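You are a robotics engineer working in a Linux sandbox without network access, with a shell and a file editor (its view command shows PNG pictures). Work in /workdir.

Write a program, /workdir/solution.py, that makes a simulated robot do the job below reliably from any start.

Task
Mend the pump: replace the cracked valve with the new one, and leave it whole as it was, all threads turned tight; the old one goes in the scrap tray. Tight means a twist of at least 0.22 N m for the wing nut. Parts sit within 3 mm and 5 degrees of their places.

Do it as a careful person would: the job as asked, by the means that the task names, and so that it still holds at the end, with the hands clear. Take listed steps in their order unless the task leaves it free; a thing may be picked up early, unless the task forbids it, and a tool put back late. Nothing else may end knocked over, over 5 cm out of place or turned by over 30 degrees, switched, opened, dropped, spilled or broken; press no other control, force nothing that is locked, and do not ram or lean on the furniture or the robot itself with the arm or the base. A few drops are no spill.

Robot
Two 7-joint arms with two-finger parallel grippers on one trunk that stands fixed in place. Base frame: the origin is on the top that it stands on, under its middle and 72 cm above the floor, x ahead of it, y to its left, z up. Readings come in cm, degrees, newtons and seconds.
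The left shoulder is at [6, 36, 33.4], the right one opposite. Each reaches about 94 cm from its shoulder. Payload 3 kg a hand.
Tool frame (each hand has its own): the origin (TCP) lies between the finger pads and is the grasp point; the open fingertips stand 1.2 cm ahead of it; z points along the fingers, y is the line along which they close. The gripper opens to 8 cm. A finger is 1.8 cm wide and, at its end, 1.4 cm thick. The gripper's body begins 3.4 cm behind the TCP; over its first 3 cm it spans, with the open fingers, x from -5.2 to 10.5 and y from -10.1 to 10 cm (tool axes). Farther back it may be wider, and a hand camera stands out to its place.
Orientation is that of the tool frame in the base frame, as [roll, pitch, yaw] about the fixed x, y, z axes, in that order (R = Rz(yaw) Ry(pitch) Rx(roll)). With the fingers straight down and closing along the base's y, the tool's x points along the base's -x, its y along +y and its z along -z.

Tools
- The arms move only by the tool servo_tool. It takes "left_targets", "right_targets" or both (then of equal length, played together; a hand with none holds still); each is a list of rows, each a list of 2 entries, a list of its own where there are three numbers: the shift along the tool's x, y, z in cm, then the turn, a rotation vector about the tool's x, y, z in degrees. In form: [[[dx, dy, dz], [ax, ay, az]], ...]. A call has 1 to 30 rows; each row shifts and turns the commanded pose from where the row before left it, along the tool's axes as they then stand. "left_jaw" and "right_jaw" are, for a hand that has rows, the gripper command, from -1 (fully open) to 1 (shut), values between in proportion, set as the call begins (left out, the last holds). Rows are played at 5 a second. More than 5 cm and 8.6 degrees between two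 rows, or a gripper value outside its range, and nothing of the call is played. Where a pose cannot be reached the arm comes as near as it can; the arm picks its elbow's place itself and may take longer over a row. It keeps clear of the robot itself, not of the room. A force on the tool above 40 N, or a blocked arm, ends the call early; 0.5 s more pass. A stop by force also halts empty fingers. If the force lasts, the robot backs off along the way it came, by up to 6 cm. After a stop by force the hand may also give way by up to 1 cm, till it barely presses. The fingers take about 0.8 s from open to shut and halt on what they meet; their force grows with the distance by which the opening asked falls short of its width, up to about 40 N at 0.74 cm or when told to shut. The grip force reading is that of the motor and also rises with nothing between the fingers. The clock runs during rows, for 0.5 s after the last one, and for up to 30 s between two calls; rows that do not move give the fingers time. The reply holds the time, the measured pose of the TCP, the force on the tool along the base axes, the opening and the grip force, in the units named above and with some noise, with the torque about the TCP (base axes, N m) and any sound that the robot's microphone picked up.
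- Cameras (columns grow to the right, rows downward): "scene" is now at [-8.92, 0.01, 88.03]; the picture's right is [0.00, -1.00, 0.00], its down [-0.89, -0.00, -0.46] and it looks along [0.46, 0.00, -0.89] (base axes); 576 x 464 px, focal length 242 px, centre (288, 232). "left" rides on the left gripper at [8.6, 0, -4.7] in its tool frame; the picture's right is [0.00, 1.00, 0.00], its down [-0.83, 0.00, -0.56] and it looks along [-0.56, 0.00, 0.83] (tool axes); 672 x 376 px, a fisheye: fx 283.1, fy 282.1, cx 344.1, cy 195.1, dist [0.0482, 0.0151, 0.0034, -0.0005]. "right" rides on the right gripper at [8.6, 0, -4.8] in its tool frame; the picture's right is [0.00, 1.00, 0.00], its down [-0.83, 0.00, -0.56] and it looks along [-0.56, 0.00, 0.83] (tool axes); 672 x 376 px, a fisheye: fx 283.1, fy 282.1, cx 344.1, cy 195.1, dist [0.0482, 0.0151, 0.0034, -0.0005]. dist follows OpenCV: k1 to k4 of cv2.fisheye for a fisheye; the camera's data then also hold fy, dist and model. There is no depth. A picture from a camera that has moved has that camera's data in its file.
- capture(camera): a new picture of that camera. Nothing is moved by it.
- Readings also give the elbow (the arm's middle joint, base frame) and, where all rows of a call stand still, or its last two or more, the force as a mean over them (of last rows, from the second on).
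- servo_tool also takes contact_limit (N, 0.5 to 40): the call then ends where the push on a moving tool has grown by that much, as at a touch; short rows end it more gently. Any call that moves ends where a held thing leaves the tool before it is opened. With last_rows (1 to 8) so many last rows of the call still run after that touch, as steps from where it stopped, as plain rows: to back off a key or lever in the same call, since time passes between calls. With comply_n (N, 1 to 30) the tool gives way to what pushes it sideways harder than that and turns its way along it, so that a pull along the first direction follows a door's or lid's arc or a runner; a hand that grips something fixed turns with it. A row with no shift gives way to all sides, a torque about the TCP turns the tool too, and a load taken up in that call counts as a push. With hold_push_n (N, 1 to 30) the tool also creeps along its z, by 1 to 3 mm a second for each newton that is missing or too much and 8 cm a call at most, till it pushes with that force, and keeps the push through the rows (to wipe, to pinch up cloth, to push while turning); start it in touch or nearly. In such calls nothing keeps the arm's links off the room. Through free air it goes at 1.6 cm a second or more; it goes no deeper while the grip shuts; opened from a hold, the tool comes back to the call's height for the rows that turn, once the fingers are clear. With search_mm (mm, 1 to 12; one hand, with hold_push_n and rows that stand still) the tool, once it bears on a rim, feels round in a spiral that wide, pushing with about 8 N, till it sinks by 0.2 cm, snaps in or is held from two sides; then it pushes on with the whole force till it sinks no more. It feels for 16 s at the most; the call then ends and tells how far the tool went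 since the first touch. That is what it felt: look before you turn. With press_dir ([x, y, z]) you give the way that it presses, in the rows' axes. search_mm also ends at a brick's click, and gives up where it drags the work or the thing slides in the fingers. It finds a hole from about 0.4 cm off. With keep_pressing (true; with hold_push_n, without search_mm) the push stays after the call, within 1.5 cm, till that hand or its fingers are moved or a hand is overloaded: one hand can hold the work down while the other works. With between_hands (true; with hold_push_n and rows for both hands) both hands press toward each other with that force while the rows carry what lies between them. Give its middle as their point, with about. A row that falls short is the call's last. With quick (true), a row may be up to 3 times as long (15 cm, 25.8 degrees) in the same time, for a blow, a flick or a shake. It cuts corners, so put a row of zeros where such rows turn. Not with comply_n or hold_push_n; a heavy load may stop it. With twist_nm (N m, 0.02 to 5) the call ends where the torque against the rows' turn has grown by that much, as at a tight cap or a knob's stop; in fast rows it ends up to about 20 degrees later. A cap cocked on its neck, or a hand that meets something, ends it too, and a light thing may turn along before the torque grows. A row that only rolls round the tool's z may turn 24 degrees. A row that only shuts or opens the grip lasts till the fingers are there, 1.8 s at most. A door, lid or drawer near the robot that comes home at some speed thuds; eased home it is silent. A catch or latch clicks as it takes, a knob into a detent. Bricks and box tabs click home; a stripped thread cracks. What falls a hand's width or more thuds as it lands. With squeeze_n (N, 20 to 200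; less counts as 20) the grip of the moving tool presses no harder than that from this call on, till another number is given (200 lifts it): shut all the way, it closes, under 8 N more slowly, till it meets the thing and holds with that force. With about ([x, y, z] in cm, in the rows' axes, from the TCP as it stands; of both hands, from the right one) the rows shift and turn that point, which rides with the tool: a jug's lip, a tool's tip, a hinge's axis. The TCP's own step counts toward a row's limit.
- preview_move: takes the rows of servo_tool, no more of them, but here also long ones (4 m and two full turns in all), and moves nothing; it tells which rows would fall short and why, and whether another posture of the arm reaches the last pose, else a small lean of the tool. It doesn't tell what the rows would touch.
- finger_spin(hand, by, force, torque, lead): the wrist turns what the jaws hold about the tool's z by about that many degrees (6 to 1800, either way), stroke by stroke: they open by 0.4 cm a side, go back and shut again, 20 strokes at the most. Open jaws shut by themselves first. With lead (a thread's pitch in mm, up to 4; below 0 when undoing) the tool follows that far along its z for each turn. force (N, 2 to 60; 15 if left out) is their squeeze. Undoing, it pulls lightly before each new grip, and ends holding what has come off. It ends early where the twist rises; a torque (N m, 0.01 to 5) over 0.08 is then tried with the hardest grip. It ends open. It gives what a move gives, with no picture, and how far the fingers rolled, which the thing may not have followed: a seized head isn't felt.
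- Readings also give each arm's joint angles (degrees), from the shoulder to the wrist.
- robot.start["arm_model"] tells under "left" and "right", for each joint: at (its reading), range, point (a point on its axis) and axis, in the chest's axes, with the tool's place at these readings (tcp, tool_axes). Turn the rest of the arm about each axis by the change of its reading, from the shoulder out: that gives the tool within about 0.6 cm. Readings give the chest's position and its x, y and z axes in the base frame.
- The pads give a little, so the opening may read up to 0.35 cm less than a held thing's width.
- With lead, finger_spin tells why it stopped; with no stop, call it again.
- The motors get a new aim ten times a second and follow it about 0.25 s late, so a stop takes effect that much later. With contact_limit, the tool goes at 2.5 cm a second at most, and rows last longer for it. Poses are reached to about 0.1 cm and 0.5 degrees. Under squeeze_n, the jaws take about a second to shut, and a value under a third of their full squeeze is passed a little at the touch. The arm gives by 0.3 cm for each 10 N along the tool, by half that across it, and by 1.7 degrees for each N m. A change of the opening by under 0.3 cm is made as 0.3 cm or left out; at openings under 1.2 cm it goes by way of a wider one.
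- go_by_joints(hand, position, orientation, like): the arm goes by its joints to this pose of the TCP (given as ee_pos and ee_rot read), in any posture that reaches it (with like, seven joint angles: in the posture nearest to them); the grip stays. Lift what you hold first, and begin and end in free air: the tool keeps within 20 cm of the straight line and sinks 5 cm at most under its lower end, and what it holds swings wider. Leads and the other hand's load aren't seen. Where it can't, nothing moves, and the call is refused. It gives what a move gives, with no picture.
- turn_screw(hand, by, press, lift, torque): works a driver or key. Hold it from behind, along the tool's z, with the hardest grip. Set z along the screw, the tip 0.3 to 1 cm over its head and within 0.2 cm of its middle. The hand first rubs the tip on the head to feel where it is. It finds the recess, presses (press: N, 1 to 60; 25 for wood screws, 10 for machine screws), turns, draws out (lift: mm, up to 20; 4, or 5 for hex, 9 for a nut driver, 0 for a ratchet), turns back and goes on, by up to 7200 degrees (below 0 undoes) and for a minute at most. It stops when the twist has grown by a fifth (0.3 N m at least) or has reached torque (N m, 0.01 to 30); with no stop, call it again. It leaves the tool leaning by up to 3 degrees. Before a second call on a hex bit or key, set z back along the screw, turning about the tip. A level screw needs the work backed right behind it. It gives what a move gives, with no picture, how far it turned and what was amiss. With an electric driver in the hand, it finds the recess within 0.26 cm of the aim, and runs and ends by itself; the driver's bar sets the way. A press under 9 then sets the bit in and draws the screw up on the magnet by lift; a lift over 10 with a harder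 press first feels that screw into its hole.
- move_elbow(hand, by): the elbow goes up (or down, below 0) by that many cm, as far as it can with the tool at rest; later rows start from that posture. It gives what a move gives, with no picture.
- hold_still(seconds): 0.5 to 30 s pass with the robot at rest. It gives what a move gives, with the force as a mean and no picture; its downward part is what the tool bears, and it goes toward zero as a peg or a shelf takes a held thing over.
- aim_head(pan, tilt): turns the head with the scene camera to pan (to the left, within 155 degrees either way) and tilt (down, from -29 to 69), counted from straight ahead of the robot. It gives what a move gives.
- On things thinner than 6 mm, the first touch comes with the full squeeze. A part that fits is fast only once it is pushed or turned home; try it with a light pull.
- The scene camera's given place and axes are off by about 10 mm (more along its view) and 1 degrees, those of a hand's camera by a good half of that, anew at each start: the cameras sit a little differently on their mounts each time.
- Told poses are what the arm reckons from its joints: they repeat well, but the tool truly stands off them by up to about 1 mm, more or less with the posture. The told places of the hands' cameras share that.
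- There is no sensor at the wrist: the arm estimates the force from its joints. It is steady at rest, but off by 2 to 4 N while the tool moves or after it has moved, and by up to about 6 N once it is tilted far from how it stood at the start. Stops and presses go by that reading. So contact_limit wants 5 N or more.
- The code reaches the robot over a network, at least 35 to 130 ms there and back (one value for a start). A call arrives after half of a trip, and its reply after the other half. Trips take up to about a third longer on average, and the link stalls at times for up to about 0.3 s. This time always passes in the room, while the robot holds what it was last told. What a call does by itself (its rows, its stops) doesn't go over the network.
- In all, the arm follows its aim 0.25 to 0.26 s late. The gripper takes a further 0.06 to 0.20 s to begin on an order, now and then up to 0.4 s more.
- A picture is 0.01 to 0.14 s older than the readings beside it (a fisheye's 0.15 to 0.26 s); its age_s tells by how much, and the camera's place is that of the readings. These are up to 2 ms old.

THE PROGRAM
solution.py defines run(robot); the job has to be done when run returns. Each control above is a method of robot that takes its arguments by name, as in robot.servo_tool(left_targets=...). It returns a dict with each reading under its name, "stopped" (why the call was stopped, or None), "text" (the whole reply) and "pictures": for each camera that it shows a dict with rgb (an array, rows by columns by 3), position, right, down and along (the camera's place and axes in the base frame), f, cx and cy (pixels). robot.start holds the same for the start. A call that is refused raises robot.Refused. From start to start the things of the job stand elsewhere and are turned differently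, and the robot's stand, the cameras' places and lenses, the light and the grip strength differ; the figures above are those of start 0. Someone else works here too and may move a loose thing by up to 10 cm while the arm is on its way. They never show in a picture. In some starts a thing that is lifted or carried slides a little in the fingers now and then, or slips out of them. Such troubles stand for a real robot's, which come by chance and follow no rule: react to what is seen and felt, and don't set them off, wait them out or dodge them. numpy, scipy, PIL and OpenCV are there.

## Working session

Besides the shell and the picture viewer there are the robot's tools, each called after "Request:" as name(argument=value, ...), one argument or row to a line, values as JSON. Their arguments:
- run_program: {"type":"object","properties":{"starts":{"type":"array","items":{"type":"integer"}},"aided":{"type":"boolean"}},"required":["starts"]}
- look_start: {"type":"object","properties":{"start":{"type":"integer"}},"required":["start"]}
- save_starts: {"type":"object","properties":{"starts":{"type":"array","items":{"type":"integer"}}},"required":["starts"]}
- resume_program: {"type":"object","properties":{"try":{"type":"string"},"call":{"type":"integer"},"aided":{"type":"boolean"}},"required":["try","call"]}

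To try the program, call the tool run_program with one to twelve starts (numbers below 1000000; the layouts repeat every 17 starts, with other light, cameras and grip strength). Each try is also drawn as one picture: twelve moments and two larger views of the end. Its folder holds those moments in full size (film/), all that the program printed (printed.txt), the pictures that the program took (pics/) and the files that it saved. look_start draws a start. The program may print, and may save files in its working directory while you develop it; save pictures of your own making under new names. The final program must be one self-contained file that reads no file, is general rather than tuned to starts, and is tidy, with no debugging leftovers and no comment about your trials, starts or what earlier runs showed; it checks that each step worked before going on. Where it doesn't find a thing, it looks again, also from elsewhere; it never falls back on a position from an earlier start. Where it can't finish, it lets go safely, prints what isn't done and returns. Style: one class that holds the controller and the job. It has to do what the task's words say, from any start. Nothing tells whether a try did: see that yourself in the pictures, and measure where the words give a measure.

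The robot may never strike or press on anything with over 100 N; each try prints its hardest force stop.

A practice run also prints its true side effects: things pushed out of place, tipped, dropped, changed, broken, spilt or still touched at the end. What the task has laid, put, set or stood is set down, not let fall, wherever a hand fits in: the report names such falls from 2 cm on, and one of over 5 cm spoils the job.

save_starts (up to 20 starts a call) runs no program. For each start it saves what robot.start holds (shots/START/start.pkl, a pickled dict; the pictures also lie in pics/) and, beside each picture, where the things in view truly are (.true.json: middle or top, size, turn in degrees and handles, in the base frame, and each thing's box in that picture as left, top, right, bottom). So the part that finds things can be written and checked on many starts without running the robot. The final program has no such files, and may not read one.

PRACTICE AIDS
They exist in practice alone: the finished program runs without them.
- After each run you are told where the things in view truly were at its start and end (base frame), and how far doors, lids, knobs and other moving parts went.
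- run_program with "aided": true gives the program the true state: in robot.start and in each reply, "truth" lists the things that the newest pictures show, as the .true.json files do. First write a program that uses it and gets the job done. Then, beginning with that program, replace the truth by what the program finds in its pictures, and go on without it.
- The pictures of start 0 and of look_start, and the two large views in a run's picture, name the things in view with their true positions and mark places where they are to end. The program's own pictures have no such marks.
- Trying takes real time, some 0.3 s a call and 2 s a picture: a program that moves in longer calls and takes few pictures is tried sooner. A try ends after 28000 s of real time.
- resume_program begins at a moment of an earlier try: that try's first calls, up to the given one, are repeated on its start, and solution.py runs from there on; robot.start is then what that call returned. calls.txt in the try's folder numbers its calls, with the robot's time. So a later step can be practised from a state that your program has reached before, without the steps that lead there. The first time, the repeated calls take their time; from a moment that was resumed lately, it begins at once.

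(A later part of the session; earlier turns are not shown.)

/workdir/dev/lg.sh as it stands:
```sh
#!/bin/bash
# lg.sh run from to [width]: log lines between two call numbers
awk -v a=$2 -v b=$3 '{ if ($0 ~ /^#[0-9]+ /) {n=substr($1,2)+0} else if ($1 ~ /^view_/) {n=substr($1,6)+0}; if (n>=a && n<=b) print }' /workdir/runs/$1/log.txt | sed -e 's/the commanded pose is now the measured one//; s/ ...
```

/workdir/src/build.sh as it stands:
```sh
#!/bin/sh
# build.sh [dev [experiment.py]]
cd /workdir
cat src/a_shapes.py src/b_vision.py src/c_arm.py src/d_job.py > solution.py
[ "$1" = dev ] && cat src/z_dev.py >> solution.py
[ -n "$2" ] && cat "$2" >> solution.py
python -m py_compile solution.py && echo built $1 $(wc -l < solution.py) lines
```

```bash
cd /workdir && src/build.sh dev; dev/lg.sh 018_start102 0 50 170 | tail -45
```

```text
built dev 1448 lines
 reach [15.06 6.87 34. ] yaw 70 lean [-0. 0.] room 4.0 of 9 cpu 0.2
 view_9 right new[11.8,-11.1,1.1]/-87/0 barrel[13.9,10.0,12.6]/-90/0 plunger[17.0,10.0,17.9]/-90/0 nut[17.0,16.4,20.1]/-90/0 nut[17.0,3.6,20.1]/-90/0
 locate ? span (6,6,2.4) -> [17.76 9.85 0.06 -0.15 0.36 89.35] score 0.53 share 0.79 cpu 0.6
#11 15.7 approach<approach<reach 14 {'right_jaw': -1.0} p[21.4,8.58,33.95] r[179.9,-0.1,-20.0] F[-0.8,0.3,-0.1] Tz0.02 w8.01 g0.1 q[ 83 -13 -11 132 -3 61 -87] 
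 reach [21.51 8.48 34. ] yaw 160 lean [0. 0.] room 4.0 of 9 cpu 0.2
 view_14 right new[11.8,-11.1,1.1]/-87/0 barrel[13.9,10.0,12.6]/-90/0 plunger[17.0,10.0,17.9]/-90/0 nut[17.0,16.4,20.1]/-90/0 nut[17.0,3.6,20.1]/-90/0
 locate ? span (6,6,2.4) -> [17.16 10.72 0.01 -0.48 -0.08 89.74] score 0.50 share 0.80 cpu 0.6
#16 20.0 approach<approach<reach 8 {'right_jaw': -1.0} p[18.9,7.05,33.97] r[-179.8,0.0,-65.1] F[-0.8,0.8,1.0] Tz0.16 w8.01 g0.0 q[ 80 -17 -6 136 -2 61 -40] 
 reach [18.85 7.09 34. ] yaw 115 lean [-0. 0.] room 4.0 of 9 cpu 0.2
 view_19 right new[11.8,-11.1,1.1]/-87/0 barrel[13.9,10.0,12.6]/-90/0 plunger[17.0,10.0,17.9]/-90/0 nut[17.0,16.4,20.1]/-90/0 nut[17.0,3.6,20.1]/-90/0
 locate ? span (6,6,2.4) -> [17.69 10.35 0.03 -0.57 0.29 89.69] score 0.57 share 0.79 cpu 0.6
 calibrated [17.01 10.01 0. -0. 0. 89.06] mount [ 0.89 -0.38 -0.12 -0.46 -0.31 0.34]
 locate ? span (33,45,0) -> [44.2 32.65 9.32 0.01 -0.02 98.98] score 0.68 share 0.80 cpu 0.4
 sight leaflet [45.54 32.87 0. ] yaw 99 tilt 0 
 locate ? span (33,45,0) -> [ 12.52 -10.83 0.66 -0. -0. -1.41] score 0.40 share 0.92 cpu 0.1
 sight new valve [ 12.55 -10.85 0. ] yaw -97 tilt 0 
 locate ? span (33,45,0) -> [ 22.6 -21.83 1.02 0. 0. 87.64] score 0.41 share 0.89 cpu 0.7
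 sight tray [ 22.2 -22.07 0. ] yaw 88 tilt 0 
=== take out the plunger (snap_19) t=21.2 cpu=6
#21 25.5 approach<approach<reach 6 {'right_jaw': -0.12} p[17.11,9.97,37.36] r[179.8,0.1,-90.8] F[-0.4,0.8,-0.2] Tz0.08 w4.51 g0.1 q[ 78 -15 -1 128 0 66 -13] 
 reach [17.01 10.01 24.8 ] yaw 89 lean [0. 0.] room 1.3 of 6 cpu 0.2
 view_24 right new[11.8,-11.1,1.1]/-87/0 barrel[13.9,10.0,12.6]/-90/0 plunger[17.0,10.0,17.9]/-90/0 nut[17.0,16.4,20.1]/-90/0 nut[17.0,3.6,20.1]/-90/0
 pump [16.97 10.01 0. -0. -0. 89.07] 
#25 28.5 move<take<pull_out 5 p[16.93,10.08,27.81] r[179.8,0.0,-91.2] F[-1.1,0.4,-0.3] Tz0.1 w4.51 g0.0 q[ 77 -9 0 137 0 52 -12] 
#26 30.2 move<take<pull_out 4 {'contact_limit': 12} p[16.92,9.97,24.79] r[-179.9,0.0,-90.9] F[-0.6,-0.9,-0.1] Tz0.1 w4.51 g0.1 q[ 76 -6 0 139 0 47 -12] 
#27 31.9 take<pull_out<bring 1 {'right_jaw': 1} p[16.92,9.97,24.79] r[-179.8,0.0,-90.8] F[-0.9,-0.8,0.1] Tz0.09 w1.71 g30.1 q[ 76 -6 0 139 0 47 -12] 
#28 37.7 pull_out<bring<go 26 {'contact_limit': 25} p[16.9,9.93,35.18] r[-179.9,0.0,-90.9] F[-0.2,-0.1,-1.9] Tz0.0 w1.71 g29.5 q[ 80 -14 -3 131 -1 63 -12] 
#29 38.6 move<pull_out<bring 2 p[16.9,10.01,37.37] r[-179.8,0.0,-90.9] F[-0.4,0.5,-1.6] Tz-0.04 w1.71 g29.8 q[ 79 -15 -2 128 -1 66 -12] 
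#31 45.2 approach<approach<reach 28 p[38.29,-41.94,18.84] r[-179.8,0.2,-99.4] F[-0.8,0.0,-1.8] Tz0.16 w1.71 g30.4 q[ 44 -45 -64 164 -52 53 -54] 
#32 46.4 go_by_joints<raise_elbow<approach go_by_joints {'hand': 'right'} p[38.3,-41.91,18.85] r[-179.8,0.3,-99.5] F[0.4,-1.9,-1.5] Tz0.23 w1.71 g29.4 q[ 32 -33 -50 166 -
#33 47.6 go_by_joints<raise_elbow<approach go_by_joints {'hand': 'right'} p[38.29,-41.91,18.81] r[-179.9,0.2,-99.4] F[-0.2,-0.2,-2.6] Tz0.19 w1.71 g30.1 q[ 18 -28 -34 167
#34 48.9 go_by_joints<raise_elbow<approach go_by_joints {'hand': 'right'} p[38.31,-41.91,18.83] r[-179.9,0.2,-99.5] F[0.5,-1.0,-2.5] Tz0.14 w1.71 g29.8 q[ 4 -25 -18 168 -
#35 50.2 go_by_joints<raise_elbow<approach go_by_joints {'hand': 'right'} p[38.33,-41.92,18.8] r[-179.8,0.2,-99.5] F[0.8,-0.5,-3.4] Tz0.24 w1.71 g29.7 q[-10 -24 0 168 0 3
 reach [ 38.03 -42.02 14.89] yaw 80 lean [ 0.2 -0. ] room 4.0 of 306 cpu 0.4
 view_38 right new[11.8,-11.1,1.1]/-87/0 barrel[13.9,10.0,12.6]/-90/0 plunger[38.4,-41.9,12.0]/-99/0 nut[17.0,16.4,20.1]/-90/0 nut[17.0,3.6,20.1]/-90/0
 load expected at [ 38.35 -41.82 3.91 0.14 -0.17 80.37]
 load moved in hand by [-0.01 0.05 0.02 0.13 -0.38 0.05]
#39 52.5 move<set_down<put_aside 2 p[37.97,-42.0,15.96] r[-179.7,-0.3,-99.5] F[-0.3,-0.4,-2.4] Tz0.18 w1.71 g29.8 q[-10 -19 0 169 -1 29 -90] 
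#40 54.0 set_down<put_aside<bring 5 {'contact_limit': 6} p[38.13,-42.1,14.91] r[179.9,-0.3,-99.9] F[-0.5,-0.6,-0.8] Tz0.17 w1.71 g30.2 q[-10 -16 0 169 -1 27 -90] 
#41 55.0 set_jaws<let_go<set_down 1 {'right_jaw': 0.12} p[38.15,-42.1,14.81] r[179.9,-0.3,-99.9] F[-0.1,-0.4,-0.6] Tz0.14 w3.5 g0.0 q[-10 -16 0 169 -1 27 -90] 
#42 56.2 move<let_go<set_down 3 p[38.08,-42.03,20.81] r[179.9,-0.3,-100.0] F[-0.4,-0.6,-1.4] Tz0.09 w3.5 g0.1 q[-10 -28 -1 167 -1 41 -90] 
 view_44 right new[11.8,-11.1,1.1]/-87/0 barrel[13.9,10.0,12.6]/-90/0 plunger[38.1,-42.1,8.1]/-100/0 nut[17.0,16.4,20.1]/-90/0 nut[17.0,3.6,20.1]/-90/0
 locate ? span (2,2,0) -> [ 37.99 -42.06 8.35 0.02 -0.03 79.46] score 0.45 share 0.86 cpu 0.4
 sight plunger [ 38.03 -42.03 0. ] yaw 79 tilt 0 
END 57.3 cpu 7.16458707 MB 236
```

Request:
run_program(
  starts=[102,103,106,110,113,114,115,116,117,104,105,107],
  aided=true,
)

```text
start 102: the program ran to its end; ended at 452 s after 330 calls; force stops 0; side effects: gp valve old was dropped, not set down; picture: runs/019_start102/film.png
truly, at the start (base frame, cm): new valve middle [11.8, -11.1, 1.1], turned -87.0 degrees; pump barrel middle [13.9, 10.0, 12.6], turned -90.0 degrees; pump plunger middle [17.0, 10.0, 17.9], turned -90.0 degrees; wing nut middle [17.0, 16.4, 20.1], turned -90.0 degrees; wing nut middle [17.0, 3.6, 20.1], turned -90.0 degrees; scrap top [21.5, -23.0, 0.4], turned -92.0 degrees; leaflet middle [47.8, 32.5, 13.3], turned -83.0 degrees
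truly, at the end (base frame, cm): new valve middle [11.8, -11.1, 1.1], turned -87.0 degrees; pump barrel middle [45.6, -20.7, 7.3], turned -99.0 degrees; pump plunger middle [38.2, -42.1, 8.1], turned -100.0 degrees; wing nut middle [30.0, -8.4, 1.2], turned 82.0 degrees; wing nut middle [36.1, -2.0, 1.2], turned 82.0 degrees; cracked valve middle [35.4, -20.4, 1.1], turned -135.0 degrees; scrap top [21.5, -23.0, 0.4], turned -92.0 degrees; scrap tray middle [21.5, -23.0, 1.1], turned -92.0 degrees
Trying to take out the barrel: the barrel slipped out of the fingers
Trying to scrap the old valve: the tray is never where it was seen
Trying to scrap the old valve: the tray is never where it was seen
Trying to scrap the old valve: the old valve slipped out of the fingers
Trying to scrap the old valve: the arm has no clear way there
Trying to scrap the old valve: the arm has no clear way there
Not done: scrap the old valve, put in the new valve, put in the barrel, put in the far nut, run the far nut down, put in the near nut, run the near nut down, tighten the near nut, tighten the far nut, tighten the near nut, put in the plunger, clear the hand

start 103: the program ran to its end; ended at 304 s after 197 calls; force stops 0; side effects: none; picture: runs/019_start103/film.png
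truly, at the start (base frame, cm): new valve middle [17.4, -2.5, 1.1], turned 149.0 degrees; pump barrel middle [8.9, 15.0, 12.6], turned -90.0 degrees; pump plunger middle [12.0, 15.0, 17.9], turned -90.0 degrees; wing nut middle [12.0, 21.4, 20.1], turned -90.0 degrees; wing nut middle [12.0, 8.6, 20.1], turned -90.0 degrees; scrap top [4.0, -21.0, 0.4], turned 0.0 degrees; leaflet middle [35.8, 34.5, 13.3], turned -77.0 degrees
truly, at the end (base frame, cm): new valve middle [17.4, -2.5, 1.1], turned 149.0 degrees; pump barrel middle [46.5, -21.6, 7.3], turned -100.0 degrees; pump plunger middle [38.0, -42.2, 8.1], turned -100.0 degrees; wing nut middle [31.9, -8.1, 1.2], turned 78.0 degrees; wing nut middle [33.9, 0.0, 1.2], turned 80.0 degrees; cracked valve middle [1.6, -20.6, 1.5], turned -87.0 degrees; scrap top [4.0, -21.0, 0.4], turned 0.0 degrees; scrap tray middle [4.0, -21.0, 1.1], turned 0.0 degrees
Trying to put in the new valve: the arm has no clear way there
Trying to put in the new valve: the arm has no clear way there
Trying to put in the new valve: the arm has no clear way there
Trying to put in the new valve: the arm has no clear way there
Trying to put in the new valve: the arm has no clear way there
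Not done: put in the new valve, put in the barrel, put in the far nut, run the far nut down, put in the near nut, run the near nut down, tighten the near nut, tighten the far nut, tighten the near nut, put in the plunger, clear the hand

start 106: the program ran to its end; ended at 252 s after 171 calls; force stops 10, the hardest at 57 N; side effects: gp body is still touched; picture: runs/019_start106/film.png
truly, at the start (base frame, cm): new valve middle [21.8, -8.5, 1.1], turned -160.0 degrees; pump barrel middle [8.9, 5.0, 12.6], turned -90.0 degrees; pump plunger middle [12.0, 5.0, 17.9], turned -90.0 degrees; wing nut middle [12.0, 11.4, 20.1], turned -90.0 degrees; wing nut middle [12.0, -1.4, 20.1], turned -90.0 degrees; scrap top [20.4, -24.4, 0.4], turned -115.0 degrees; leaflet middle [36.3, 35.5, 13.3], turned -77.0 degrees
truly, at the end (base frame, cm): new valve middle [21.8, -8.5, 1.1], turned -160.0 degrees; pump barrel middle [49.9, -23.1, 29.4], turned -114.0 degrees; pump plunger middle [38.1, -42.1, 8.1], turned -100.0 degrees; wing nut middle [37.8, -8.7, 1.2], turned 77.0 degrees; wing nut middle [34.0, 0.0, 1.2], turned -96.0 degrees; cracked valve middle [12.0, 5.0, 6.1], turned -90.0 degrees; scrap top [20.4, -24.4, 0.4], turned -115.0 degrees
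rrel: the hand did not get where it should (stopped in row 18 (right hand): the force on the tool passed its limit at 40 N (the readings are from after the stop); the commanded pose is now the measured one)
Trying to take out the barrel: the hand did not get where it should (stopped in row 4 (right hand): the force on the tool passed its limit at 40 N (the readings are from after the stop); the commanded pose is now the measured one)
Trying to take out the barrel: the hand did not get where it should (stopped in row 3 (right hand): the force on the tool passed its limit at 40 N (the readings are from after the stop); the commanded pose is now the measured one)
Trying to take out the barrel: the hand did not get where it should (stopped in row 4 (right hand): the force on the tool passed its limit at 43 N (the readings are from after the stop); the commanded pose is now the measured one)
Trying to take out the barrel: the hand did not get where it should (stopped in row 4 (right hand): the force on the tool passed its limit at 50 N (the readings are from after the stop); the commanded pose is now the measured one)
Trying to let go: the hand did not get where it should (stopped in row 4 (right hand): the force on the tool passed its limit at 51 N (the readings are from after the stop); the commanded pose is now the measured one)
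Trying to let go: the hand did not get where it should (stopped in row 4 (right hand): the force on the tool passed its limit at 50 N (the readings are from after the stop); the commanded pose is now the measured one)
Trying to let go: the hand did not get where it should (stopped in row 4 (right hand): the force on the tool passed its limit at 53 N (the readings are from after the stop); the commanded pose is now the measured one)
Trying to let go: the hand did not get where it should (stopped in row 4 (right hand): the force on the tool passed its limit at 57 N (the readings are from after the stop); the commanded pose is now the measured one)
Trying to let go: the hand did not get where it should (stopped in row 4 (right hand): the force on the tool passed its limit at 44 N (the readings are from after the stop); the commanded pose is now the measured one)
Not done: take out the barrel, scrap the old valve, put in the new valve, put in the barrel, put in the far nut, run the far nut down, put in the near nut, run the near nut down, tighten the near nut, tighten the far nut, tighten the near nut, put in the plunger, clear the hand

start 110: the program ran to its end; ended at 625 s after 453 calls; force stops 0; side effects: none; picture: runs/019_start110/film.png
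truly, at the start (base frame, cm): new valve middle [17.4, -10.6, 1.1], turned -123.0 degrees; pump barrel middle [8.9, 15.0, 12.6], turned -90.0 degrees; pump plunger middle [12.0, 15.0, 17.9], turned -90.0 degrees; wing nut middle [12.0, 21.4, 20.1], turned -90.0 degrees; wing nut middle [12.0, 8.6, 20.1], turned -90.0 degrees; scrap top [4.0, -21.0, 0.4], turned 0.0 degrees; leaflet middle [36.1, 48.4, 13.3], turned -93.0 degrees
truly, at the end (base frame, cm): new valve middle [12.0, 15.1, 6.1], turned -90.0 degrees; pump barrel middle [9.0, 15.0, 12.7], turned -91.0 degrees; pump plunger middle [12.1, 14.9, 18.0], turned -90.0 degrees; wing nut middle [12.0, 21.4, 20.1], turned 135.0 degrees; wing nut middle [12.0, 8.6, 20.1], turned 119.0 degrees; cracked valve middle [6.0, -20.2, 1.5], turned -148.0 degrees; scrap top [4.0, -21.0, 0.4], turned 0.0 degrees
Trying to take out the near nut: the near nut slipped out of the fingers
Trying to take out the near nut: the near nut slipped out of the fingers
Trying to take out the far nut: the far nut slipped out of the fingers
The pump is mended.

start 113: the program ran to its end; ended at 292 s after 196 calls; force stops 0; side effects: none; picture: runs/019_start113/film.png
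truly, at the start (base frame, cm): new valve middle [17.6, -2.7, 1.1], turned -81.0 degrees; pump barrel middle [13.9, 15.0, 12.6], turned -90.0 degrees; pump plunger middle [17.0, 15.0, 17.9], turned -90.0 degrees; wing nut middle [17.0, 21.4, 20.1], turned -90.0 degrees; wing nut middle [17.0, 8.6, 20.1], turned -90.0 degrees; scrap top [9.0, -21.0, 0.4], turned 0.0 degrees; leaflet middle [36.2, 50.6, 13.3], turned -75.0 degrees
truly, at the end (base frame, cm): new valve middle [17.6, -2.7, 1.1], turned -81.0 degrees; pump barrel middle [46.5, -21.6, 7.3], turned -100.0 degrees; pump plunger middle [37.9, -41.0, 8.1], turned -100.0 degrees; wing nut middle [32.0, -8.1, 1.2], turned 81.0 degrees; wing nut middle [34.0, -0.1, 1.2], turned -100.0 degrees; cracked valve middle [9.0, -20.1, 1.5], turned -133.0 degrees; scrap top [9.0, -21.0, 0.4], turned 0.0 degrees; scrap tray middle [9.0, -21.0, 1.1], turned 0.0 degrees
Trying to put in the new valve: the arm has no clear way there
Trying to put in the new valve: the arm has no clear way there
Trying to put in the new valve: the arm has no clear way there
Trying to put in the new valve: the arm has no clear way there
Trying to put in the new valve: the arm has no clear way there
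Not done: put in the new valve, put in the barrel, put in the far nut, run the far nut down, put in the near nut, run the near nut down, tighten the near nut, tighten the far nut, tighten the near nut, put in the plunger, clear the hand

start 114: the program ran to its end; ended at 646 s after 449 calls; force stops 0; side effects: none; picture: runs/019_start114/film.png
truly, at the start (base frame, cm): new valve middle [30.5, 11.8, 1.1], turned 18.0 degrees; pump barrel middle [13.9, 20.0, 12.6], turned -90.0 degrees; pump plunger middle [17.0, 20.0, 17.9], turned -90.0 degrees; wing nut middle [17.0, 26.4, 20.1], turned -90.0 degrees; wing nut middle [17.0, 13.6, 20.1], turned -90.0 degrees; scrap top [9.0, -16.0, 0.4], turned 0.0 degrees; leaflet middle [42.8, 40.4, 13.3], turned -76.0 degrees
truly, at the end (base frame, cm): new valve middle [17.0, 20.0, 6.1], turned -92.0 degrees; pump barrel middle [14.0, 20.0, 12.7], turned -91.0 degrees; pump plunger middle [17.1, 19.9, 17.9], turned -90.0 degrees; wing nut middle [17.0, 26.4, 20.1], turned 149.0 degrees; wing nut middle [17.0, 13.6, 20.1], turned -133.0 degrees; cracked valve middle [8.3, -15.9, 1.5], turned -148.0 degrees; scrap top [9.0, -16.0, 0.4], turned 0.0 degrees
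The pump is mended.

start 115: the program ran to its end; ended at 146 s after 91 calls; force stops 0; side effects: none; picture: runs/019_start115/film.png
truly, at the start (base frame, cm): new valve middle [9.6, 2.0, 1.1], turned -163.0 degrees; pump barrel middle [13.9, 20.0, 12.6], turned -90.0 degrees; pump plunger middle [17.0, 20.0, 17.9], turned -90.0 degrees; wing nut middle [17.0, 26.4, 20.1], turned -90.0 degrees; wing nut middle [17.0, 13.6, 20.1], turned -90.0 degrees; scrap top [9.0, -16.0, 0.4], turned 0.0 degrees; leaflet middle [49.5, 39.9, 13.3], turned -93.0 degrees
truly, at the end (base frame, cm): new valve middle [9.5, 2.0, 1.1], turned -162.0 degrees; pump barrel middle [13.9, 20.0, 12.6], turned -90.0 degrees; pump plunger middle [38.1, -35.1, 8.1], turned -101.0 degrees; wing nut middle [17.0, 26.4, 20.1], turned -90.0 degrees; wing nut middle [14.3, 1.3, 0.7], turned 131.0 degrees; scrap top [9.0, -16.0, 0.4], turned 0.0 degrees; scrap tray middle [9.0, -16.0, 1.1], turned 0.0 degrees
Trying to take out the near nut: the near nut slipped out of the fingers
Trying to take out the near nut: the arm has no clear way there
Trying to take out the near nut: the arm has no clear way there
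Trying to take out the near nut: the arm has no clear way there
Trying to take out the near nut: the arm has no clear way there
Not done: take out the near nut, take out the far nut, take out the barrel, scrap the old valve, put in the new valve, put in the barrel, put in the far nut, run the far nut down, put in the near nut, run the near nut down, tighten the near nut, tighten the far nut, tighten the near nut, put in the plunger, clear the hand

start 116: the program ran to its end; ended at 271 s after 189 calls; force stops 0; side effects: none; picture: runs/019_start116/film.png
truly, at the start (base frame, cm): new valve middle [0.3, 22.4, 1.1], turned -159.0 degrees; pump barrel middle [8.9, 15.0, 12.6], turned -90.0 degrees; pump plunger middle [12.0, 15.0, 17.9], turned -90.0 degrees; wing nut middle [12.0, 21.4, 20.1], turned -90.0 degrees; wing nut middle [12.0, 8.6, 20.1], turned -90.0 degrees; scrap top [17.1, -4.4, 0.4], turned -5.0 degrees; leaflet middle [33.8, 37.0, 13.3], turned -74.0 degrees
truly, at the end (base frame, cm): new valve middle [0.3, 22.4, 1.1], turned -159.0 degrees; pump barrel middle [48.6, -21.6, 7.3], turned -100.0 degrees; pump plunger middle [38.0, -40.0, 8.1], turned -100.0 degrees; wing nut middle [34.0, -8.0, 1.2], turned 100.0 degrees; wing nut middle [34.0, 0.1, 1.2], turned 80.0 degrees; cracked valve middle [16.9, -4.0, 1.5], turned -87.0 degrees; scrap top [17.1, -4.4, 0.4], turned -5.0 degrees; scrap tray middle [17.1, -4.4, 1.1], turned -5.0 degrees
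Trying to put in the new valve: the arm has no clear way there
Trying to put in the new valve: the arm has no clear way there
Trying to put in the new valve: the arm has no clear way there
Trying to put in the new valve: the arm has no clear way there
Trying to put in the new valve: the arm has no clear way there
Not done: put in the new valve, put in the barrel, put in the far nut, run the far nut down, put in the near nut, run the near nut down, tighten the near nut, tighten the far nut, tighten the near nut, put in the plunger, clear the hand

start 117: the program ran to its end; ended at 658 s after 453 calls; force stops 0; side effects: none; picture: runs/019_start117/film.png
truly, at the start (base frame, cm): new valve middle [20.2, -2.4, 1.1], turned -176.0 degrees; pump barrel middle [13.9, 20.0, 12.6], turned -90.0 degrees; pump plunger middle [17.0, 20.0, 17.9], turned -90.0 degrees; wing nut middle [17.0, 26.4, 20.1], turned -90.0 degrees; wing nut middle [17.0, 13.6, 20.1], turned -90.0 degrees; scrap top [9.0, -16.0, 0.4], turned 0.0 degrees; leaflet middle [43.9, 37.1, 13.3], turned -71.0 degrees
truly, at the end (base frame, cm): new valve middle [17.0, 20.0, 6.1], turned -90.0 degrees; pump barrel middle [13.9, 19.9, 12.7], turned -90.0 degrees; pump plunger middle [17.0, 19.8, 18.0], turned -90.0 degrees; wing nut middle [17.0, 26.4, 20.1], turned 140.0 degrees; wing nut middle [17.0, 13.6, 20.1], turned 77.0 degrees; cracked valve middle [8.9, -15.8, 1.5], turned -150.0 degrees; scrap top [9.0, -16.0, 0.4], turned 0.0 degrees
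Trying to run the near nut down: the near nut is not down on the yoke
The pump is mended.

start 104: the program ran to its end; ended at 675 s after 463 calls; force stops 0; side effects: none; picture: runs/019_start104/film.png
truly, at the start (base frame, cm): new valve middle [19.5, -6.9, 1.1], turned -126.0 degrees; pump barrel middle [8.9, 15.0, 12.6], turned -90.0 degrees; pump plunger middle [12.0, 15.0, 17.9], turned -90.0 degrees; wing nut middle [12.0, 21.4, 20.1], turned -90.0 degrees; wing nut middle [12.0, 8.6, 20.1], turned -90.0 degrees; scrap top [4.0, -21.0, 0.4], turned 0.0 degrees; leaflet middle [31.5, 41.5, 13.3], turned -75.0 degrees
truly, at the end (base frame, cm): new valve middle [12.0, 15.1, 6.1], turned -91.0 degrees; pump barrel middle [8.9, 15.0, 12.7], turned -91.0 degrees; pump plunger middle [12.0, 14.9, 17.9], turned -91.0 degrees; wing nut middle [12.0, 21.4, 20.1], turned 133.0 degrees; wing nut middle [12.0, 8.6, 20.1], turned 63.0 degrees; cracked valve middle [5.8, -20.6, 1.5], turned -146.0 degrees; scrap top [4.0, -21.0, 0.4], turned 0.0 degrees
The pump is mended.

start 105: the program ran to its end; ended at 705 s after 472 calls; force stops 0; side effects: none; picture: runs/019_start105/film.png
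truly, at the start (base frame, cm): new valve middle [20.4, -6.6, 1.1], turned -96.0 degrees; pump barrel middle [8.9, 15.0, 12.6], turned -90.0 degrees; pump plunger middle [12.0, 15.0, 17.9], turned -90.0 degrees; wing nut middle [12.0, 21.4, 20.1], turned -90.0 degrees; wing nut middle [12.0, 8.6, 20.1], turned -90.0 degrees; scrap top [4.0, -21.0, 0.4], turned 0.0 degrees; leaflet middle [36.1, 37.8, 13.3], turned -93.0 degrees
truly, at the end (base frame, cm): new valve middle [12.0, 15.0, 6.1], turned -90.0 degrees; pump barrel middle [9.0, 15.0, 12.7], turned -90.0 degrees; pump plunger middle [12.1, 14.9, 18.0], turned -91.0 degrees; wing nut middle [12.0, 21.4, 20.1], turned 132.0 degrees; wing nut middle [12.0, 8.6, 20.1], turned 75.0 degrees; cracked valve middle [2.2, -19.9, 1.5], turned -87.0 degrees; scrap top [4.0, -21.0, 0.4], turned 0.0 degrees
The pump is mended.

start 107: the program ran to its end; ended at 238 s after 170 calls; force stops 10, the hardest at 61 N; side effects: gp body is still touched; picture: runs/019_start107/film.png
truly, at the start (base frame, cm): new valve middle [24.9, -10.3, 1.1], turned 20.0 degrees; pump barrel middle [8.9, 15.0, 12.6], turned -90.0 degrees; pump plunger middle [12.0, 15.0, 17.9], turned -90.0 degrees; wing nut middle [12.0, 21.4, 20.1], turned -90.0 degrees; wing nut middle [12.0, 8.6, 20.1], turned -90.0 degrees; scrap top [4.0, -21.0, 0.4], turned 0.0 degrees; leaflet middle [36.4, 44.6, 13.3], turned -90.0 degrees
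truly, at the end (base frame, cm): new valve middle [24.9, -10.3, 1.1], turned 20.0 degrees; pump barrel middle [50.1, -22.1, 30.0], turned -116.0 degrees; pump plunger middle [38.0, -41.0, 8.1], turned -100.0 degrees; wing nut middle [41.0, -5.1, 1.2], turned 80.0 degrees; wing nut middle [34.0, -0.1, 1.2], turned 80.0 degrees; cracked valve middle [12.0, 15.0, 6.1], turned -90.0 degrees; scrap top [4.0, -21.0, 0.4], turned 0.0 degrees
rrel: the hand did not get where it should (stopped in row 18 (right hand): the force on the tool passed its limit at 40 N (the readings are from after the stop); the commanded pose is now the measured one)
Trying to take out the barrel: the hand did not get where it should (stopped in row 3 (right hand): the force on the tool passed its limit at 40 N (the readings are from after the stop); the commanded pose is now the measured one)
Trying to take out the barrel: the hand did not get where it should (stopped in row 4 (right hand): the force on the tool passed its limit at 40 N (the readings are from after the stop); the commanded pose is now the measured one)
Trying to take out the barrel: the hand did not get where it should (stopped in row 3 (right hand): the force on the tool passed its limit at 40 N (the readings are from after the stop); the commanded pose is now the measured one)
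Trying to take out the barrel: the hand did not get where it should (stopped in row 4 (right hand): the force on the tool passed its limit at 40 N (the readings are from after the stop); the commanded pose is now the measured one)
Trying to let go: the hand did not get where it should (stopped in row 4 (right hand): the force on the tool passed its limit at 40 N (the readings are from after the stop); the commanded pose is now the measured one)
Trying to let go: the hand did not get where it should (stopped in row 4 (right hand): the force on the tool passed its limit at 54 N (the readings are from after the stop); the commanded pose is now the measured one)
Trying to let go: the hand did not get where it should (stopped in row 4 (right hand): the force on the tool passed its limit at 60 N (the readings are from after the stop); the commanded pose is now the measured one)
Trying to let go: the hand did not get where it should (stopped in row 4 (right hand): the force on the tool passed its limit at 61 N (the readings are from after the stop); the commanded pose is now the measured one)
Trying to let go: the hand did not get where it should (stopped in row 4 (right hand): the force on the tool passed its limit at 50 N (the readings are from after the stop); the commanded pose is now the measured one)
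Not done: take out the barrel, scrap the old valve, put in the new valve, put in the barrel, put in the far nut, run the far nut down, put in the near nut, run the near nut down, tighten the near nut, tighten the far nut, tighten the near nut, put in the plunger, clear the hand
```

```bash
cd /workdir; grep -n "===\|!!!" runs/019_start106/log.txt | cut -c1-120 | head -12; dev/lg.sh 019_start106 118 150 250 | grep -v "locate\|view_" | head -30
```

```text
1:=== find the things (snap_0) t=0.0 cpu=1
26:=== take out the plunger (snap_19) t=23.0 cpu=6
53:=== take out the near nut (snap_45) t=61.5 cpu=7
104:=== take out the far nut (snap_86) t=129.4 cpu=11
152:=== take out the barrel (snap_124) t=192.0 cpu=13
165:!!!  RuntimeError('the hand did not get where it should (stopped in row 18 (right hand): the force on the tool passe
169:=== take out the barrel (snap_141) t=221.0 cpu=15
171:!!!  RuntimeError('the hand did not get where it should (stopped in row 4 (right hand): the force on the tool passed
173:=== take out the barrel (snap_144) t=224.0 cpu=16
175:!!!  RuntimeError('the hand did not get where it should (stopped in row 3 (right hand): the force on the tool passed
177:=== take out the barrel (snap_147) t=226.9 cpu=16
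179:!!!  RuntimeError('the hand did not get where it should (stopped in row 4 (right hand): the force on the tool passed
 load expected at [37.84 -7.89 3.9 -0.01 -0.08 80.35]
 load moved in hand by [ -0.45 0.02 0.45 1.79 -10.03 -19.26]
#119 186.8 move<set_down<put_aside 3 p[37.89,-8.35,3.06] r[-179.7,-9.8,-105.2] F[1.1,0.6,0.2] Tz-0.08 w1.5 g41.1 q[ 78 25 -31 144 20 24 -45] 
#120 188.4 set_down<put_aside<bring 5 {'contact_limit': 6} p[37.92,-8.41,2.02] r[180.0,-10.1,-105.0] F[-0.3,0.8,0.3] Tz0.02 w1.5 g40.8 q[ 76 27 -29 143 21 23 -46] 
#121 189.6 set_jaws<let_go<set_down 1 {'right_jaw': 0.18} p[37.92,-8.43,2.0] r[180.0,-10.1,-105.0] F[-0.3,0.8,0.5] Tz0.01 w3.29 g0.0 q[ 76 27 -29 143 21 23 -46] 
#122 190.9 move<let_go<set_down 3 p[38.14,-7.39,7.91] r[180.0,-10.1,-105.0] F[-0.2,1.0,-2.4] Tz-0.15 w3.29 g0.1 q[ 85 18 -39 144 12 31 -40] 
 sight far nut [37.73 -8.65 0. ] yaw 76 tilt 0 
=== take out the barrel (snap_124) t=192.0 cpu=13
#126 196.6 approach<approach<reach 13 {'right_jaw': -1.0} p[11.95,5.02,35.46] r[179.8,0.3,-48.2] F[0.1,0.4,-1.3] Tz-0.06 w7.94 g0.0 q[109 -27 -25 140 -12 65 -40] 
#127 197.9 go_by_joints<raise_elbow<approach go_by_joints {'hand': 'right'} p[12.0,5.04,35.47] r[179.8,0.3,-48.4] F[0.1,0.5,-0.4] Tz0.04 w7.94 g0.0 q[ 94 -25 -12 140 -5 64 -46] 
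#128 199.2 go_by_joints<raise_elbow<approach go_by_joints {'hand': 'right'} p[11.94,5.04,35.43] r[179.8,0.3,-48.3] F[-0.2,0.0,-0.1] Tz0.0 w7.94 g0.1 q[ 80 -24 2 140 1 64 -51] 
 reach [11.86 5.05 18.3 ] yaw 131 lean [0.01 0. ] room 0.9 of 4 cpu 0.4
 pump [11.92 5. -0. -0. -0.01 89.39] 
#132 203.0 move<take<pull_out 8 p[11.93,4.97,21.31] r[-180.0,-0.2,-48.4] F[0.0,0.4,1.6] Tz-0.13 w7.94 g0.0 q[ 79 -12 3 152 1 40 -50] 
#133 204.9 move<take<pull_out 4 {'contact_limit': 12} p[11.88,5.04,18.27] r[179.7,0.2,-48.9] F[0.8,1.8,1.9] Tz-0.18 w7.94 g0.0 q[ 78 -8 4 153 1 35 -50] 
#134 206.6 take<pull_out<bring 1 {'right_jaw': 1} p[11.91,5.05,18.31] r[179.8,0.2,-48.8] F[1.1,2.0,2.3] Tz-0.21 w6.12 g41.2 q[ 78 -8 4 153 1 35 -50] 
#135 208.7 pull_out<bring<go 7 {'contact_limit': 25} p[11.91,4.97,21.0] r[179.9,0.2,-48.8] F[-0.5,0.8,-8.2] Tz-0.22 w6.12 g41.1 q[ 78 -12 4 152 2 40 -50] 
#136 210.9 move<pull_out<bring 8 p[11.93,5.07,35.28] r[179.8,0.1,-48.8] F[-0.7,0.7,-7.5] Tz-0.15 w6.12 g40.9 q[ 79 -24 2 140 1 64 -50] 
#138 215.9 approach<approach<reach 18 p[51.89,-21.17,18.03] r[179.7,0.2,-75.7] F[3.4,1.6,-9.1] Tz-0.04 w6.12 g40.7 q[ 47 3 -29 140 3 37 -89] STOP stopped in row 18 : the force on the tool passed its limit at 40 N (the readings are from after the stop
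!!! RuntimeError('the hand did not get where it should (stopped in row 18 : the force on the tool passed its limit at 40 N (the readings are from after the stop); )') ['bring:1289','put_aside:1105','reach:784','approach:1428','approach:774','travel:6
#139 218.4 back_off<<module><_run_code 9 p[51.87,-21.23,35.61] r[179.7,0.7,-75.7] F[0.3,0.5,-8.1] Tz-0.15 w6.12 g41.4 q[ 44 -14 -25 128 -6 64 -82] stops so far: 1,the hardest at 40 N
#140 219.7 go_by_joints<raise_elbow<back_off go_by_joints {'hand': 'right'} p[51.88,-21.25,35.61] r[179.6,0.7,-75.6] F[0.6,0.6,-5.3] Tz-0.21 w6.12 g40.1 q[ 30 -12 -12 128 -2 64 -85] stops so far: 1,the hardest at 40 N
#141 221.0 go_by_joints<raise_elbow<back_off go_by_joints {'hand': 'right'} p[51.86,-21.18,35.61] r[179.7,0.8,-75.6] F[0.3,1.3,-5.7] Tz-0.22 w6.12 g40.5 q[ 18 -12 0 128 1 64 -87] stops so far: 1,the hardest at 40 N
=== take out the barrel (snap_141) t=221.0 cpu=15
#143 223.2 approach<approach<reach 8 p[52.04,-22.44,35.54] r[-178.9,-1.0,-73.7] F[-0.1,0.7,-6.8] Tz-0.31 w6.12 g40.9 q[ 17 -13 0 130 -1 62 -89] STOP stopped in row 4 : the force on the tool passed its limit at 40 N (the readings are from after the st
!!! RuntimeError('the hand did not get where it should (stopped in row 4 : the force on the tool passed its limit at 40 N (the readings are from after the stop); )') ['bring:1289','put_aside:1105','reach:784','approach:1428','approach:774','travel:65
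#144 224.0 back_off<<module><_run_code 1 p[52.03,-22.43,35.42] r[-179.2,-1.0,-73.7] F[-0.2,0.8,-6.8] Tz-0.27 w6.12 g40.6 q[ 17 -13 0 130 -1 62 -89] stops so far: 2,the hardest at 40 N
=== take out the barrel (snap_144) t=224.0 cpu=16
#146 226.0 approach<approach<reach 7 p[52.15,-22.99,35.35] r[-178.6,-1.6,-72.2] F[0.1,0.9,-7.5] Tz-0.29 w6.12 g40.5 q[ 17 -13 -1 131 -2 61 -91] STOP stopped in row 3 : the force on the tool passed its limit at 40 N (the readings are from after the st
!!! RuntimeError('the hand did not get where it should (stopped in row 3 : the force on the tool passed its limit at 40 N (the readings are from after the stop); )') ['bring:1289','put_aside:1105','reach:784','approach:1428','approach:774','travel:65
```

View /workdir/runs/019_start106/film.png

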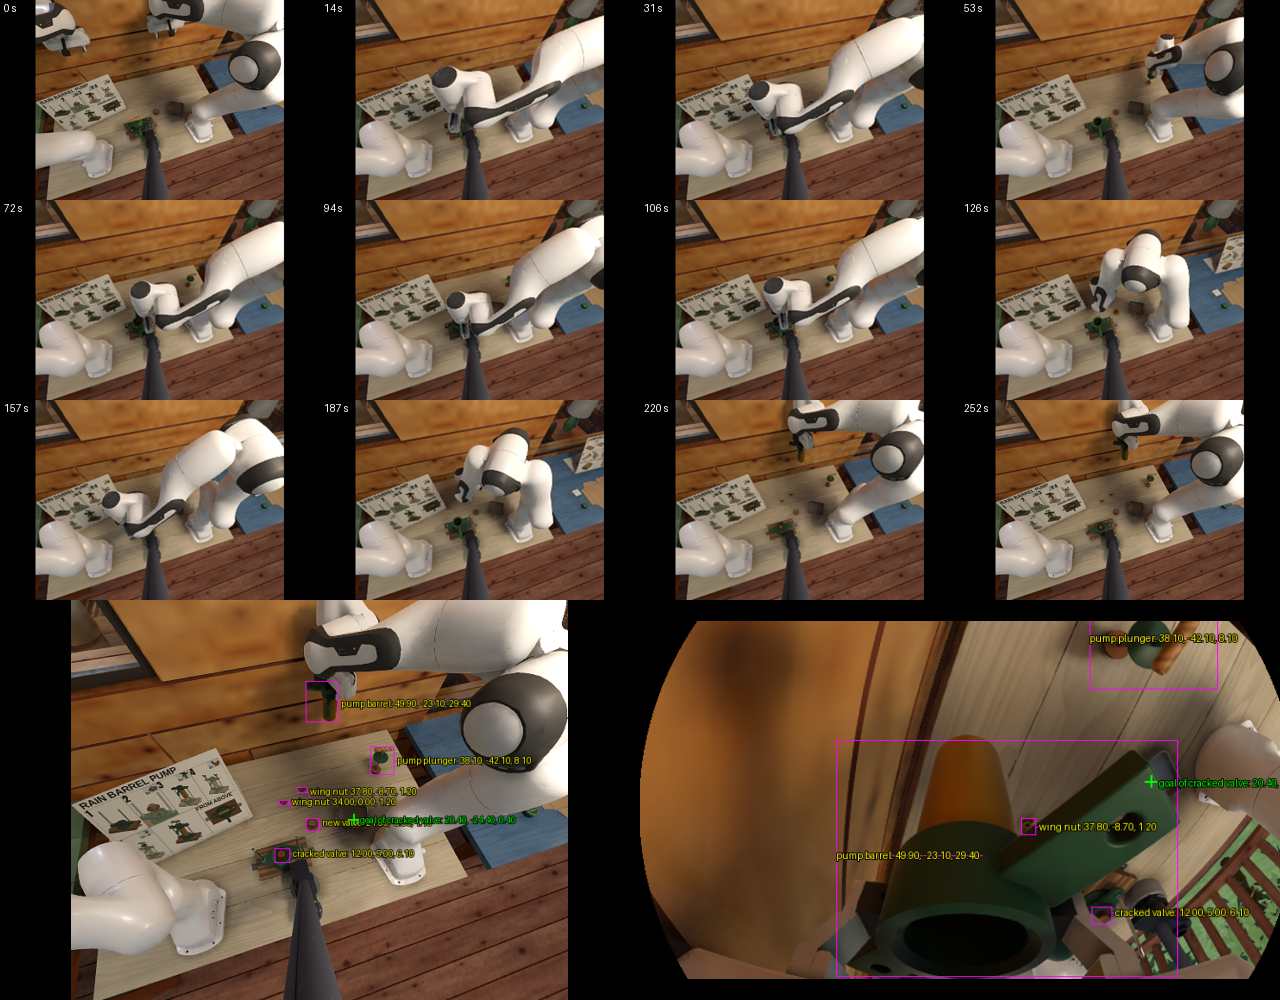

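```bash
cd /workdir && cat src/c_arm.py
```

```text
# -------------------------------------------------------------------------------------------- arm

SHOULDER, LEFT_SHOULDER = np.array([6.0, -36.0, 0.0]), np.array([6.0, 36.0, 0.0])
LINKS = ((0, 33.4, 0), (0, 0, -90), (0, 31.6, 90), (8.25, 0, 90), (-8.25, 38.4, -90), (0, 0, 90), (8.8, 0, 90))
JOINT_SIGN, JOINT_ZERO = np.array([1, 1, 1, -1, 1, -1, 1]), np.array([0, 0, 0, 0, 0, 180, 45])
FLANGE = pose(z=20.7, rz=135)
MIRROR = np.diag([1.0, -1.0, 1.0, 1.0])
# The arm's hull as rows of balls: link (8 is the hand), first centre, last centre, radius, number
HULL = (
    (0, (0, 0, 3), (0, 0, 12), 6.6, 3), (0, (-9, -3, 3), (-9, 3, 3), 6.4, 2), (0, (-5, -3, 3), (-5, 3, 3), 6.4, 2),
    (1, (0, 0, -19), (0, 0, -13), 5.6, 2), (1, (0, -1.8, -9.7), (0, -7.4, 0), 5.6, 4),
    (1, (0, -3, 0), (0, -1, -5), 5.6, 2), (2, (0, 0, 7.4), (0, -13, 0), 5.6, 5), (2, (0, 0, 3), (0, -5, 1), 5.6, 2),
    (2, (0, -16, 0), (0, -19, 0), 5.6, 2), (3, (0, 0, -10), (8.25, 5.6, 0), 5.6, 5),
    (3, (8.25, 2, 0), (4, 1, -5), 5.6, 2), (4, (0, 0, 5.6), (-8.25, 10, 0), 5.6, 5), (4, (0, 0, 2), (-4, 5, 1), 5.6, 2),
    (5, (0, 0, -26), (0, 0, -22), 5.6, 2), (5, (0, 3, -18), (0, 3, -18), 5.4, 1),
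    (5, (0, 6.5, -14), (0, 9, -5), 3.8, 4), (5, (0, 5.5, 0), (0, 8, 0), 5.2, 2), (6, (0, 0, 0), (8.8, 0, 0), 5.1, 4),
    (6, (8.8, 3.9, 0), (8.8, 3.9, 0), 4.8, 1), (7, (0, 0, 4), (0, 0, 7.5), 4.6, 2),
    (7, (3.3, 3.3, 8.3), (5.5, 5.5, 8.5), 2.5, 2), (8, (0, -7.7, -5.9), (0, 7.7, -5.9), 2.7, 9),
    (8, (0, -7.5, -8.2), (0, 7.5, -8.2), 3.1, 7), (8, (-3.9, 0, -5.2), (-3.9, 0, -7), 2.4, 2),
    (8, (9.2, 0, -5.8), (9.2, 0, -5.8), 2.3, 1), (8, (3.5, 0, -8.7), (7, 0, -6.9), 1.0, 4))
BALL_LINK = np.concatenate([[link] * count for link, *_, count in HULL])
BALL_CENTRE = np.concatenate([np.linspace(first, last, count) for _, first, last, _, count in HULL])
BALL_RADIUS = np.concatenate([[radius] * count for *_, radius, count in HULL])
BALL_CORNERS = unit(np.array([v for v in block(*[(-1, 0, 1)] * 3) if v.any()]))
MAST = [drum(5, 0, 6.5), drum(4, 6, 9), block((-9.5, 7.6), (-2.6, 2.6), (8.3, 11.3)),
        apply(pose(-1, 0, 11, ry=-11.5), drum(1.8, 0, 66, sides=12))]


def link_frames(joints):
    """The frames of the right arm's foot, seven links and tool, for any array of joint readings."""
    angles = np.radians(np.asarray(joints, float) * JOINT_SIGN + JOINT_ZERO)
    frames = [np.broadcast_to(pose(*SHOULDER), (*angles.shape[:-1], 4, 4))]
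    for (across, along, bend), angle in zip(LINKS, np.moveaxis(angles, -1, 0)):
        turn = np.zeros_like(frames[0]) + np.eye(4)
        turn[..., 0, 0] = turn[..., 1, 1] = np.cos(angle)
        turn[..., 0, 1], turn[..., 1, 0], turn[..., 2, 3] = -np.sin(angle), np.sin(angle), along
        frames.append(frames[-1] @ pose(x=across, rx=bend) @ turn)
    return np.stack([*frames, frames[-1] @ FLANGE], -3)


def ball_centres(frames):
    return apply(frames[..., BALL_LINK, :, :], BALL_CENTRE[:, None])[..., 0, :]


def follow(joints, targets, limits, rounds):
    """The joints with which each arm reaches its target by the least motion, and whether it does."""
    for _ in range(rounds):
        frames = link_frames(joints)
        tool, axes = frames[:, 8], frames[:, 1:8, :3, 2] * JOINT_SIGN[:, None]
        slopes = np.concatenate([np.cross(axes, tool[:, None, :3, 3] - frames[:, 1:8, :3, 3]) / 20, axes], 2)
        turn = Rotation.from_matrix(targets[:, :3, :3] @ np.swapaxes(tool[:, :3, :3], 1, 2))
        error = np.c_[(targets - tool)[:, :3, 3] / 20, turn.as_rotvec()]
        step = (slopes @ np.linalg.solve(np.swapaxes(slopes, 1, 2) @ slopes + 1e-3 * np.eye(6), error[..., None]))[..., 0]
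        step *= 0.4 / np.abs(step).max(1, keepdims=True).clip(0.4)
        joints = (joints + np.degrees(step)).clip(limits[:, 0] + 3, limits[:, 1] - 3)
    return joints, np.linalg.norm(error, axis=1) < 0.01


def heading(frame):
    """The yaw that hand_at would have been given for this pose of the hand."""
    return bearing(frame[:3, 1]) - 90


def rough_posture(frame):
    """Joints near those that reach this pose with the elbow up."""
    toward = bearing(apply(frame, (0, 0, -20)) - SHOULDER)
    return [toward, 15, 0, 135, 0, 30, (toward - heading(frame) + 225) % 360 - 225]


def wrist_strain(frame):
    """A cost that grows as the last joint would near an end of its range in this pose."""
    return ((rough_posture(frame)[6] + 45) / 125) ** 4


def straight(start, end, step=4.0, turn=8.0):
    """The poses of a straight move, one for each row."""
    spin = twist(inv(start) @ end)[3:]
    count = max(np.linalg.norm((end - start)[:3, 3]) / step, np.linalg.norm(spin) / turn, 1)
    return [pose(*part * (end - start)[:3, 3]) @ start @ pose(0, 0, 0, *part * spin)
            for part in np.linspace(0, 1, int(np.ceil(count)) + 1)[1:]]


def descent(goal, height):
    return [up(goal, rest) for rest in np.linspace(height, 0, int(height / 4) + 2)]


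def stroke(frame, grip, turn, step):
    """The hand's poses as it turns a thing clockwise."""
    return [frame @ pose(rz=-angle) @ grip for angle in range(0, turn + 1, step)]


def orbit(hand, turns):
    """The hand's poses as the shut fingertips circle a nut's hub; turn 0 lies toward the hand's yaw."""
    angles = np.linspace(0, 2 * np.pi, 361)
    rim = np.c_[np.cos(angles), np.sin(angles)]
    path = np.sign(rim.round(6)) * (0.9, 1.4) + 1.25 * rim
    run = np.r_[0, np.cumsum(np.linalg.norm(np.diff(path, axis=0), axis=1))]
    points = np.transpose([np.interp(np.mod(turns, 1), run / run[-1], side) for side in (*path.T, 0 * run)])
    return [pose(*shift) @ hand for shift in apply(pose(rz=heading(hand)), points)]


def swing_over(start, end, turn, height, bulge):
    """The poses of a move round the shoulder: up to a height, across and out by a bulge, and down.
    The hand's yaw changes by turn on the way across."""
    def numbers(frame, yaw):
        x, y, z = frame[:3, 3] - SHOULDER
        return np.r_[np.hypot(x, y), np.arctan2(y, x), z, yaw, twist(inv(hand_at((0, 0, 0), yaw)) @ frame)[3:]]

    first, last = numbers(start, heading(start)), numbers(end, heading(start) + turn)
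    first[2], last[2] = max(first[2], height), max(last[2], height)
    length = np.linalg.norm((last - first)[:3] * (1, max(first[0], last[0]) + bulge, 1)) + 2 * bulge
    path = [start]
    for part in np.linspace(0, 1, int(max(length / 4, (abs(turn) + np.linalg.norm((last - first)[4:])) / 8)) + 2):
        radius, angle, z, yaw, *lean = first + part * (last - first)
        radius += bulge * np.sin(np.pi * part)
        point = SHOULDER + (radius * np.cos(angle), radius * np.sin(angle), z)
        path += straight(path[-1], hand_at(point, yaw) @ pose(0, 0, 0, *lean), 4.9, 8.5)
    return path[1:] + straight(path[-1], end)


def skin(corners, spacing):
    """Points all over the surface of a convex thing."""
    points = []
    for triangle in corners[ConvexHull(corners).simplices]:
        count = int(np.linalg.norm(triangle - triangle[[1, 2, 0]], axis=1).max() / spacing) + 1
        shares = np.array([(i, j, count - i - j) for i in range(count + 1) for j in range(count + 1 - i)])
        points.append(shares @ triangle / count)
    points = np.concatenate(points)
    return points[np.unique((points / (0.6 * spacing)).round(), axis=0, return_index=True)[1]]


MAST_SURFACE = cKDTree(np.concatenate([skin(corners, 1.0) for corners in MAST]))
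```

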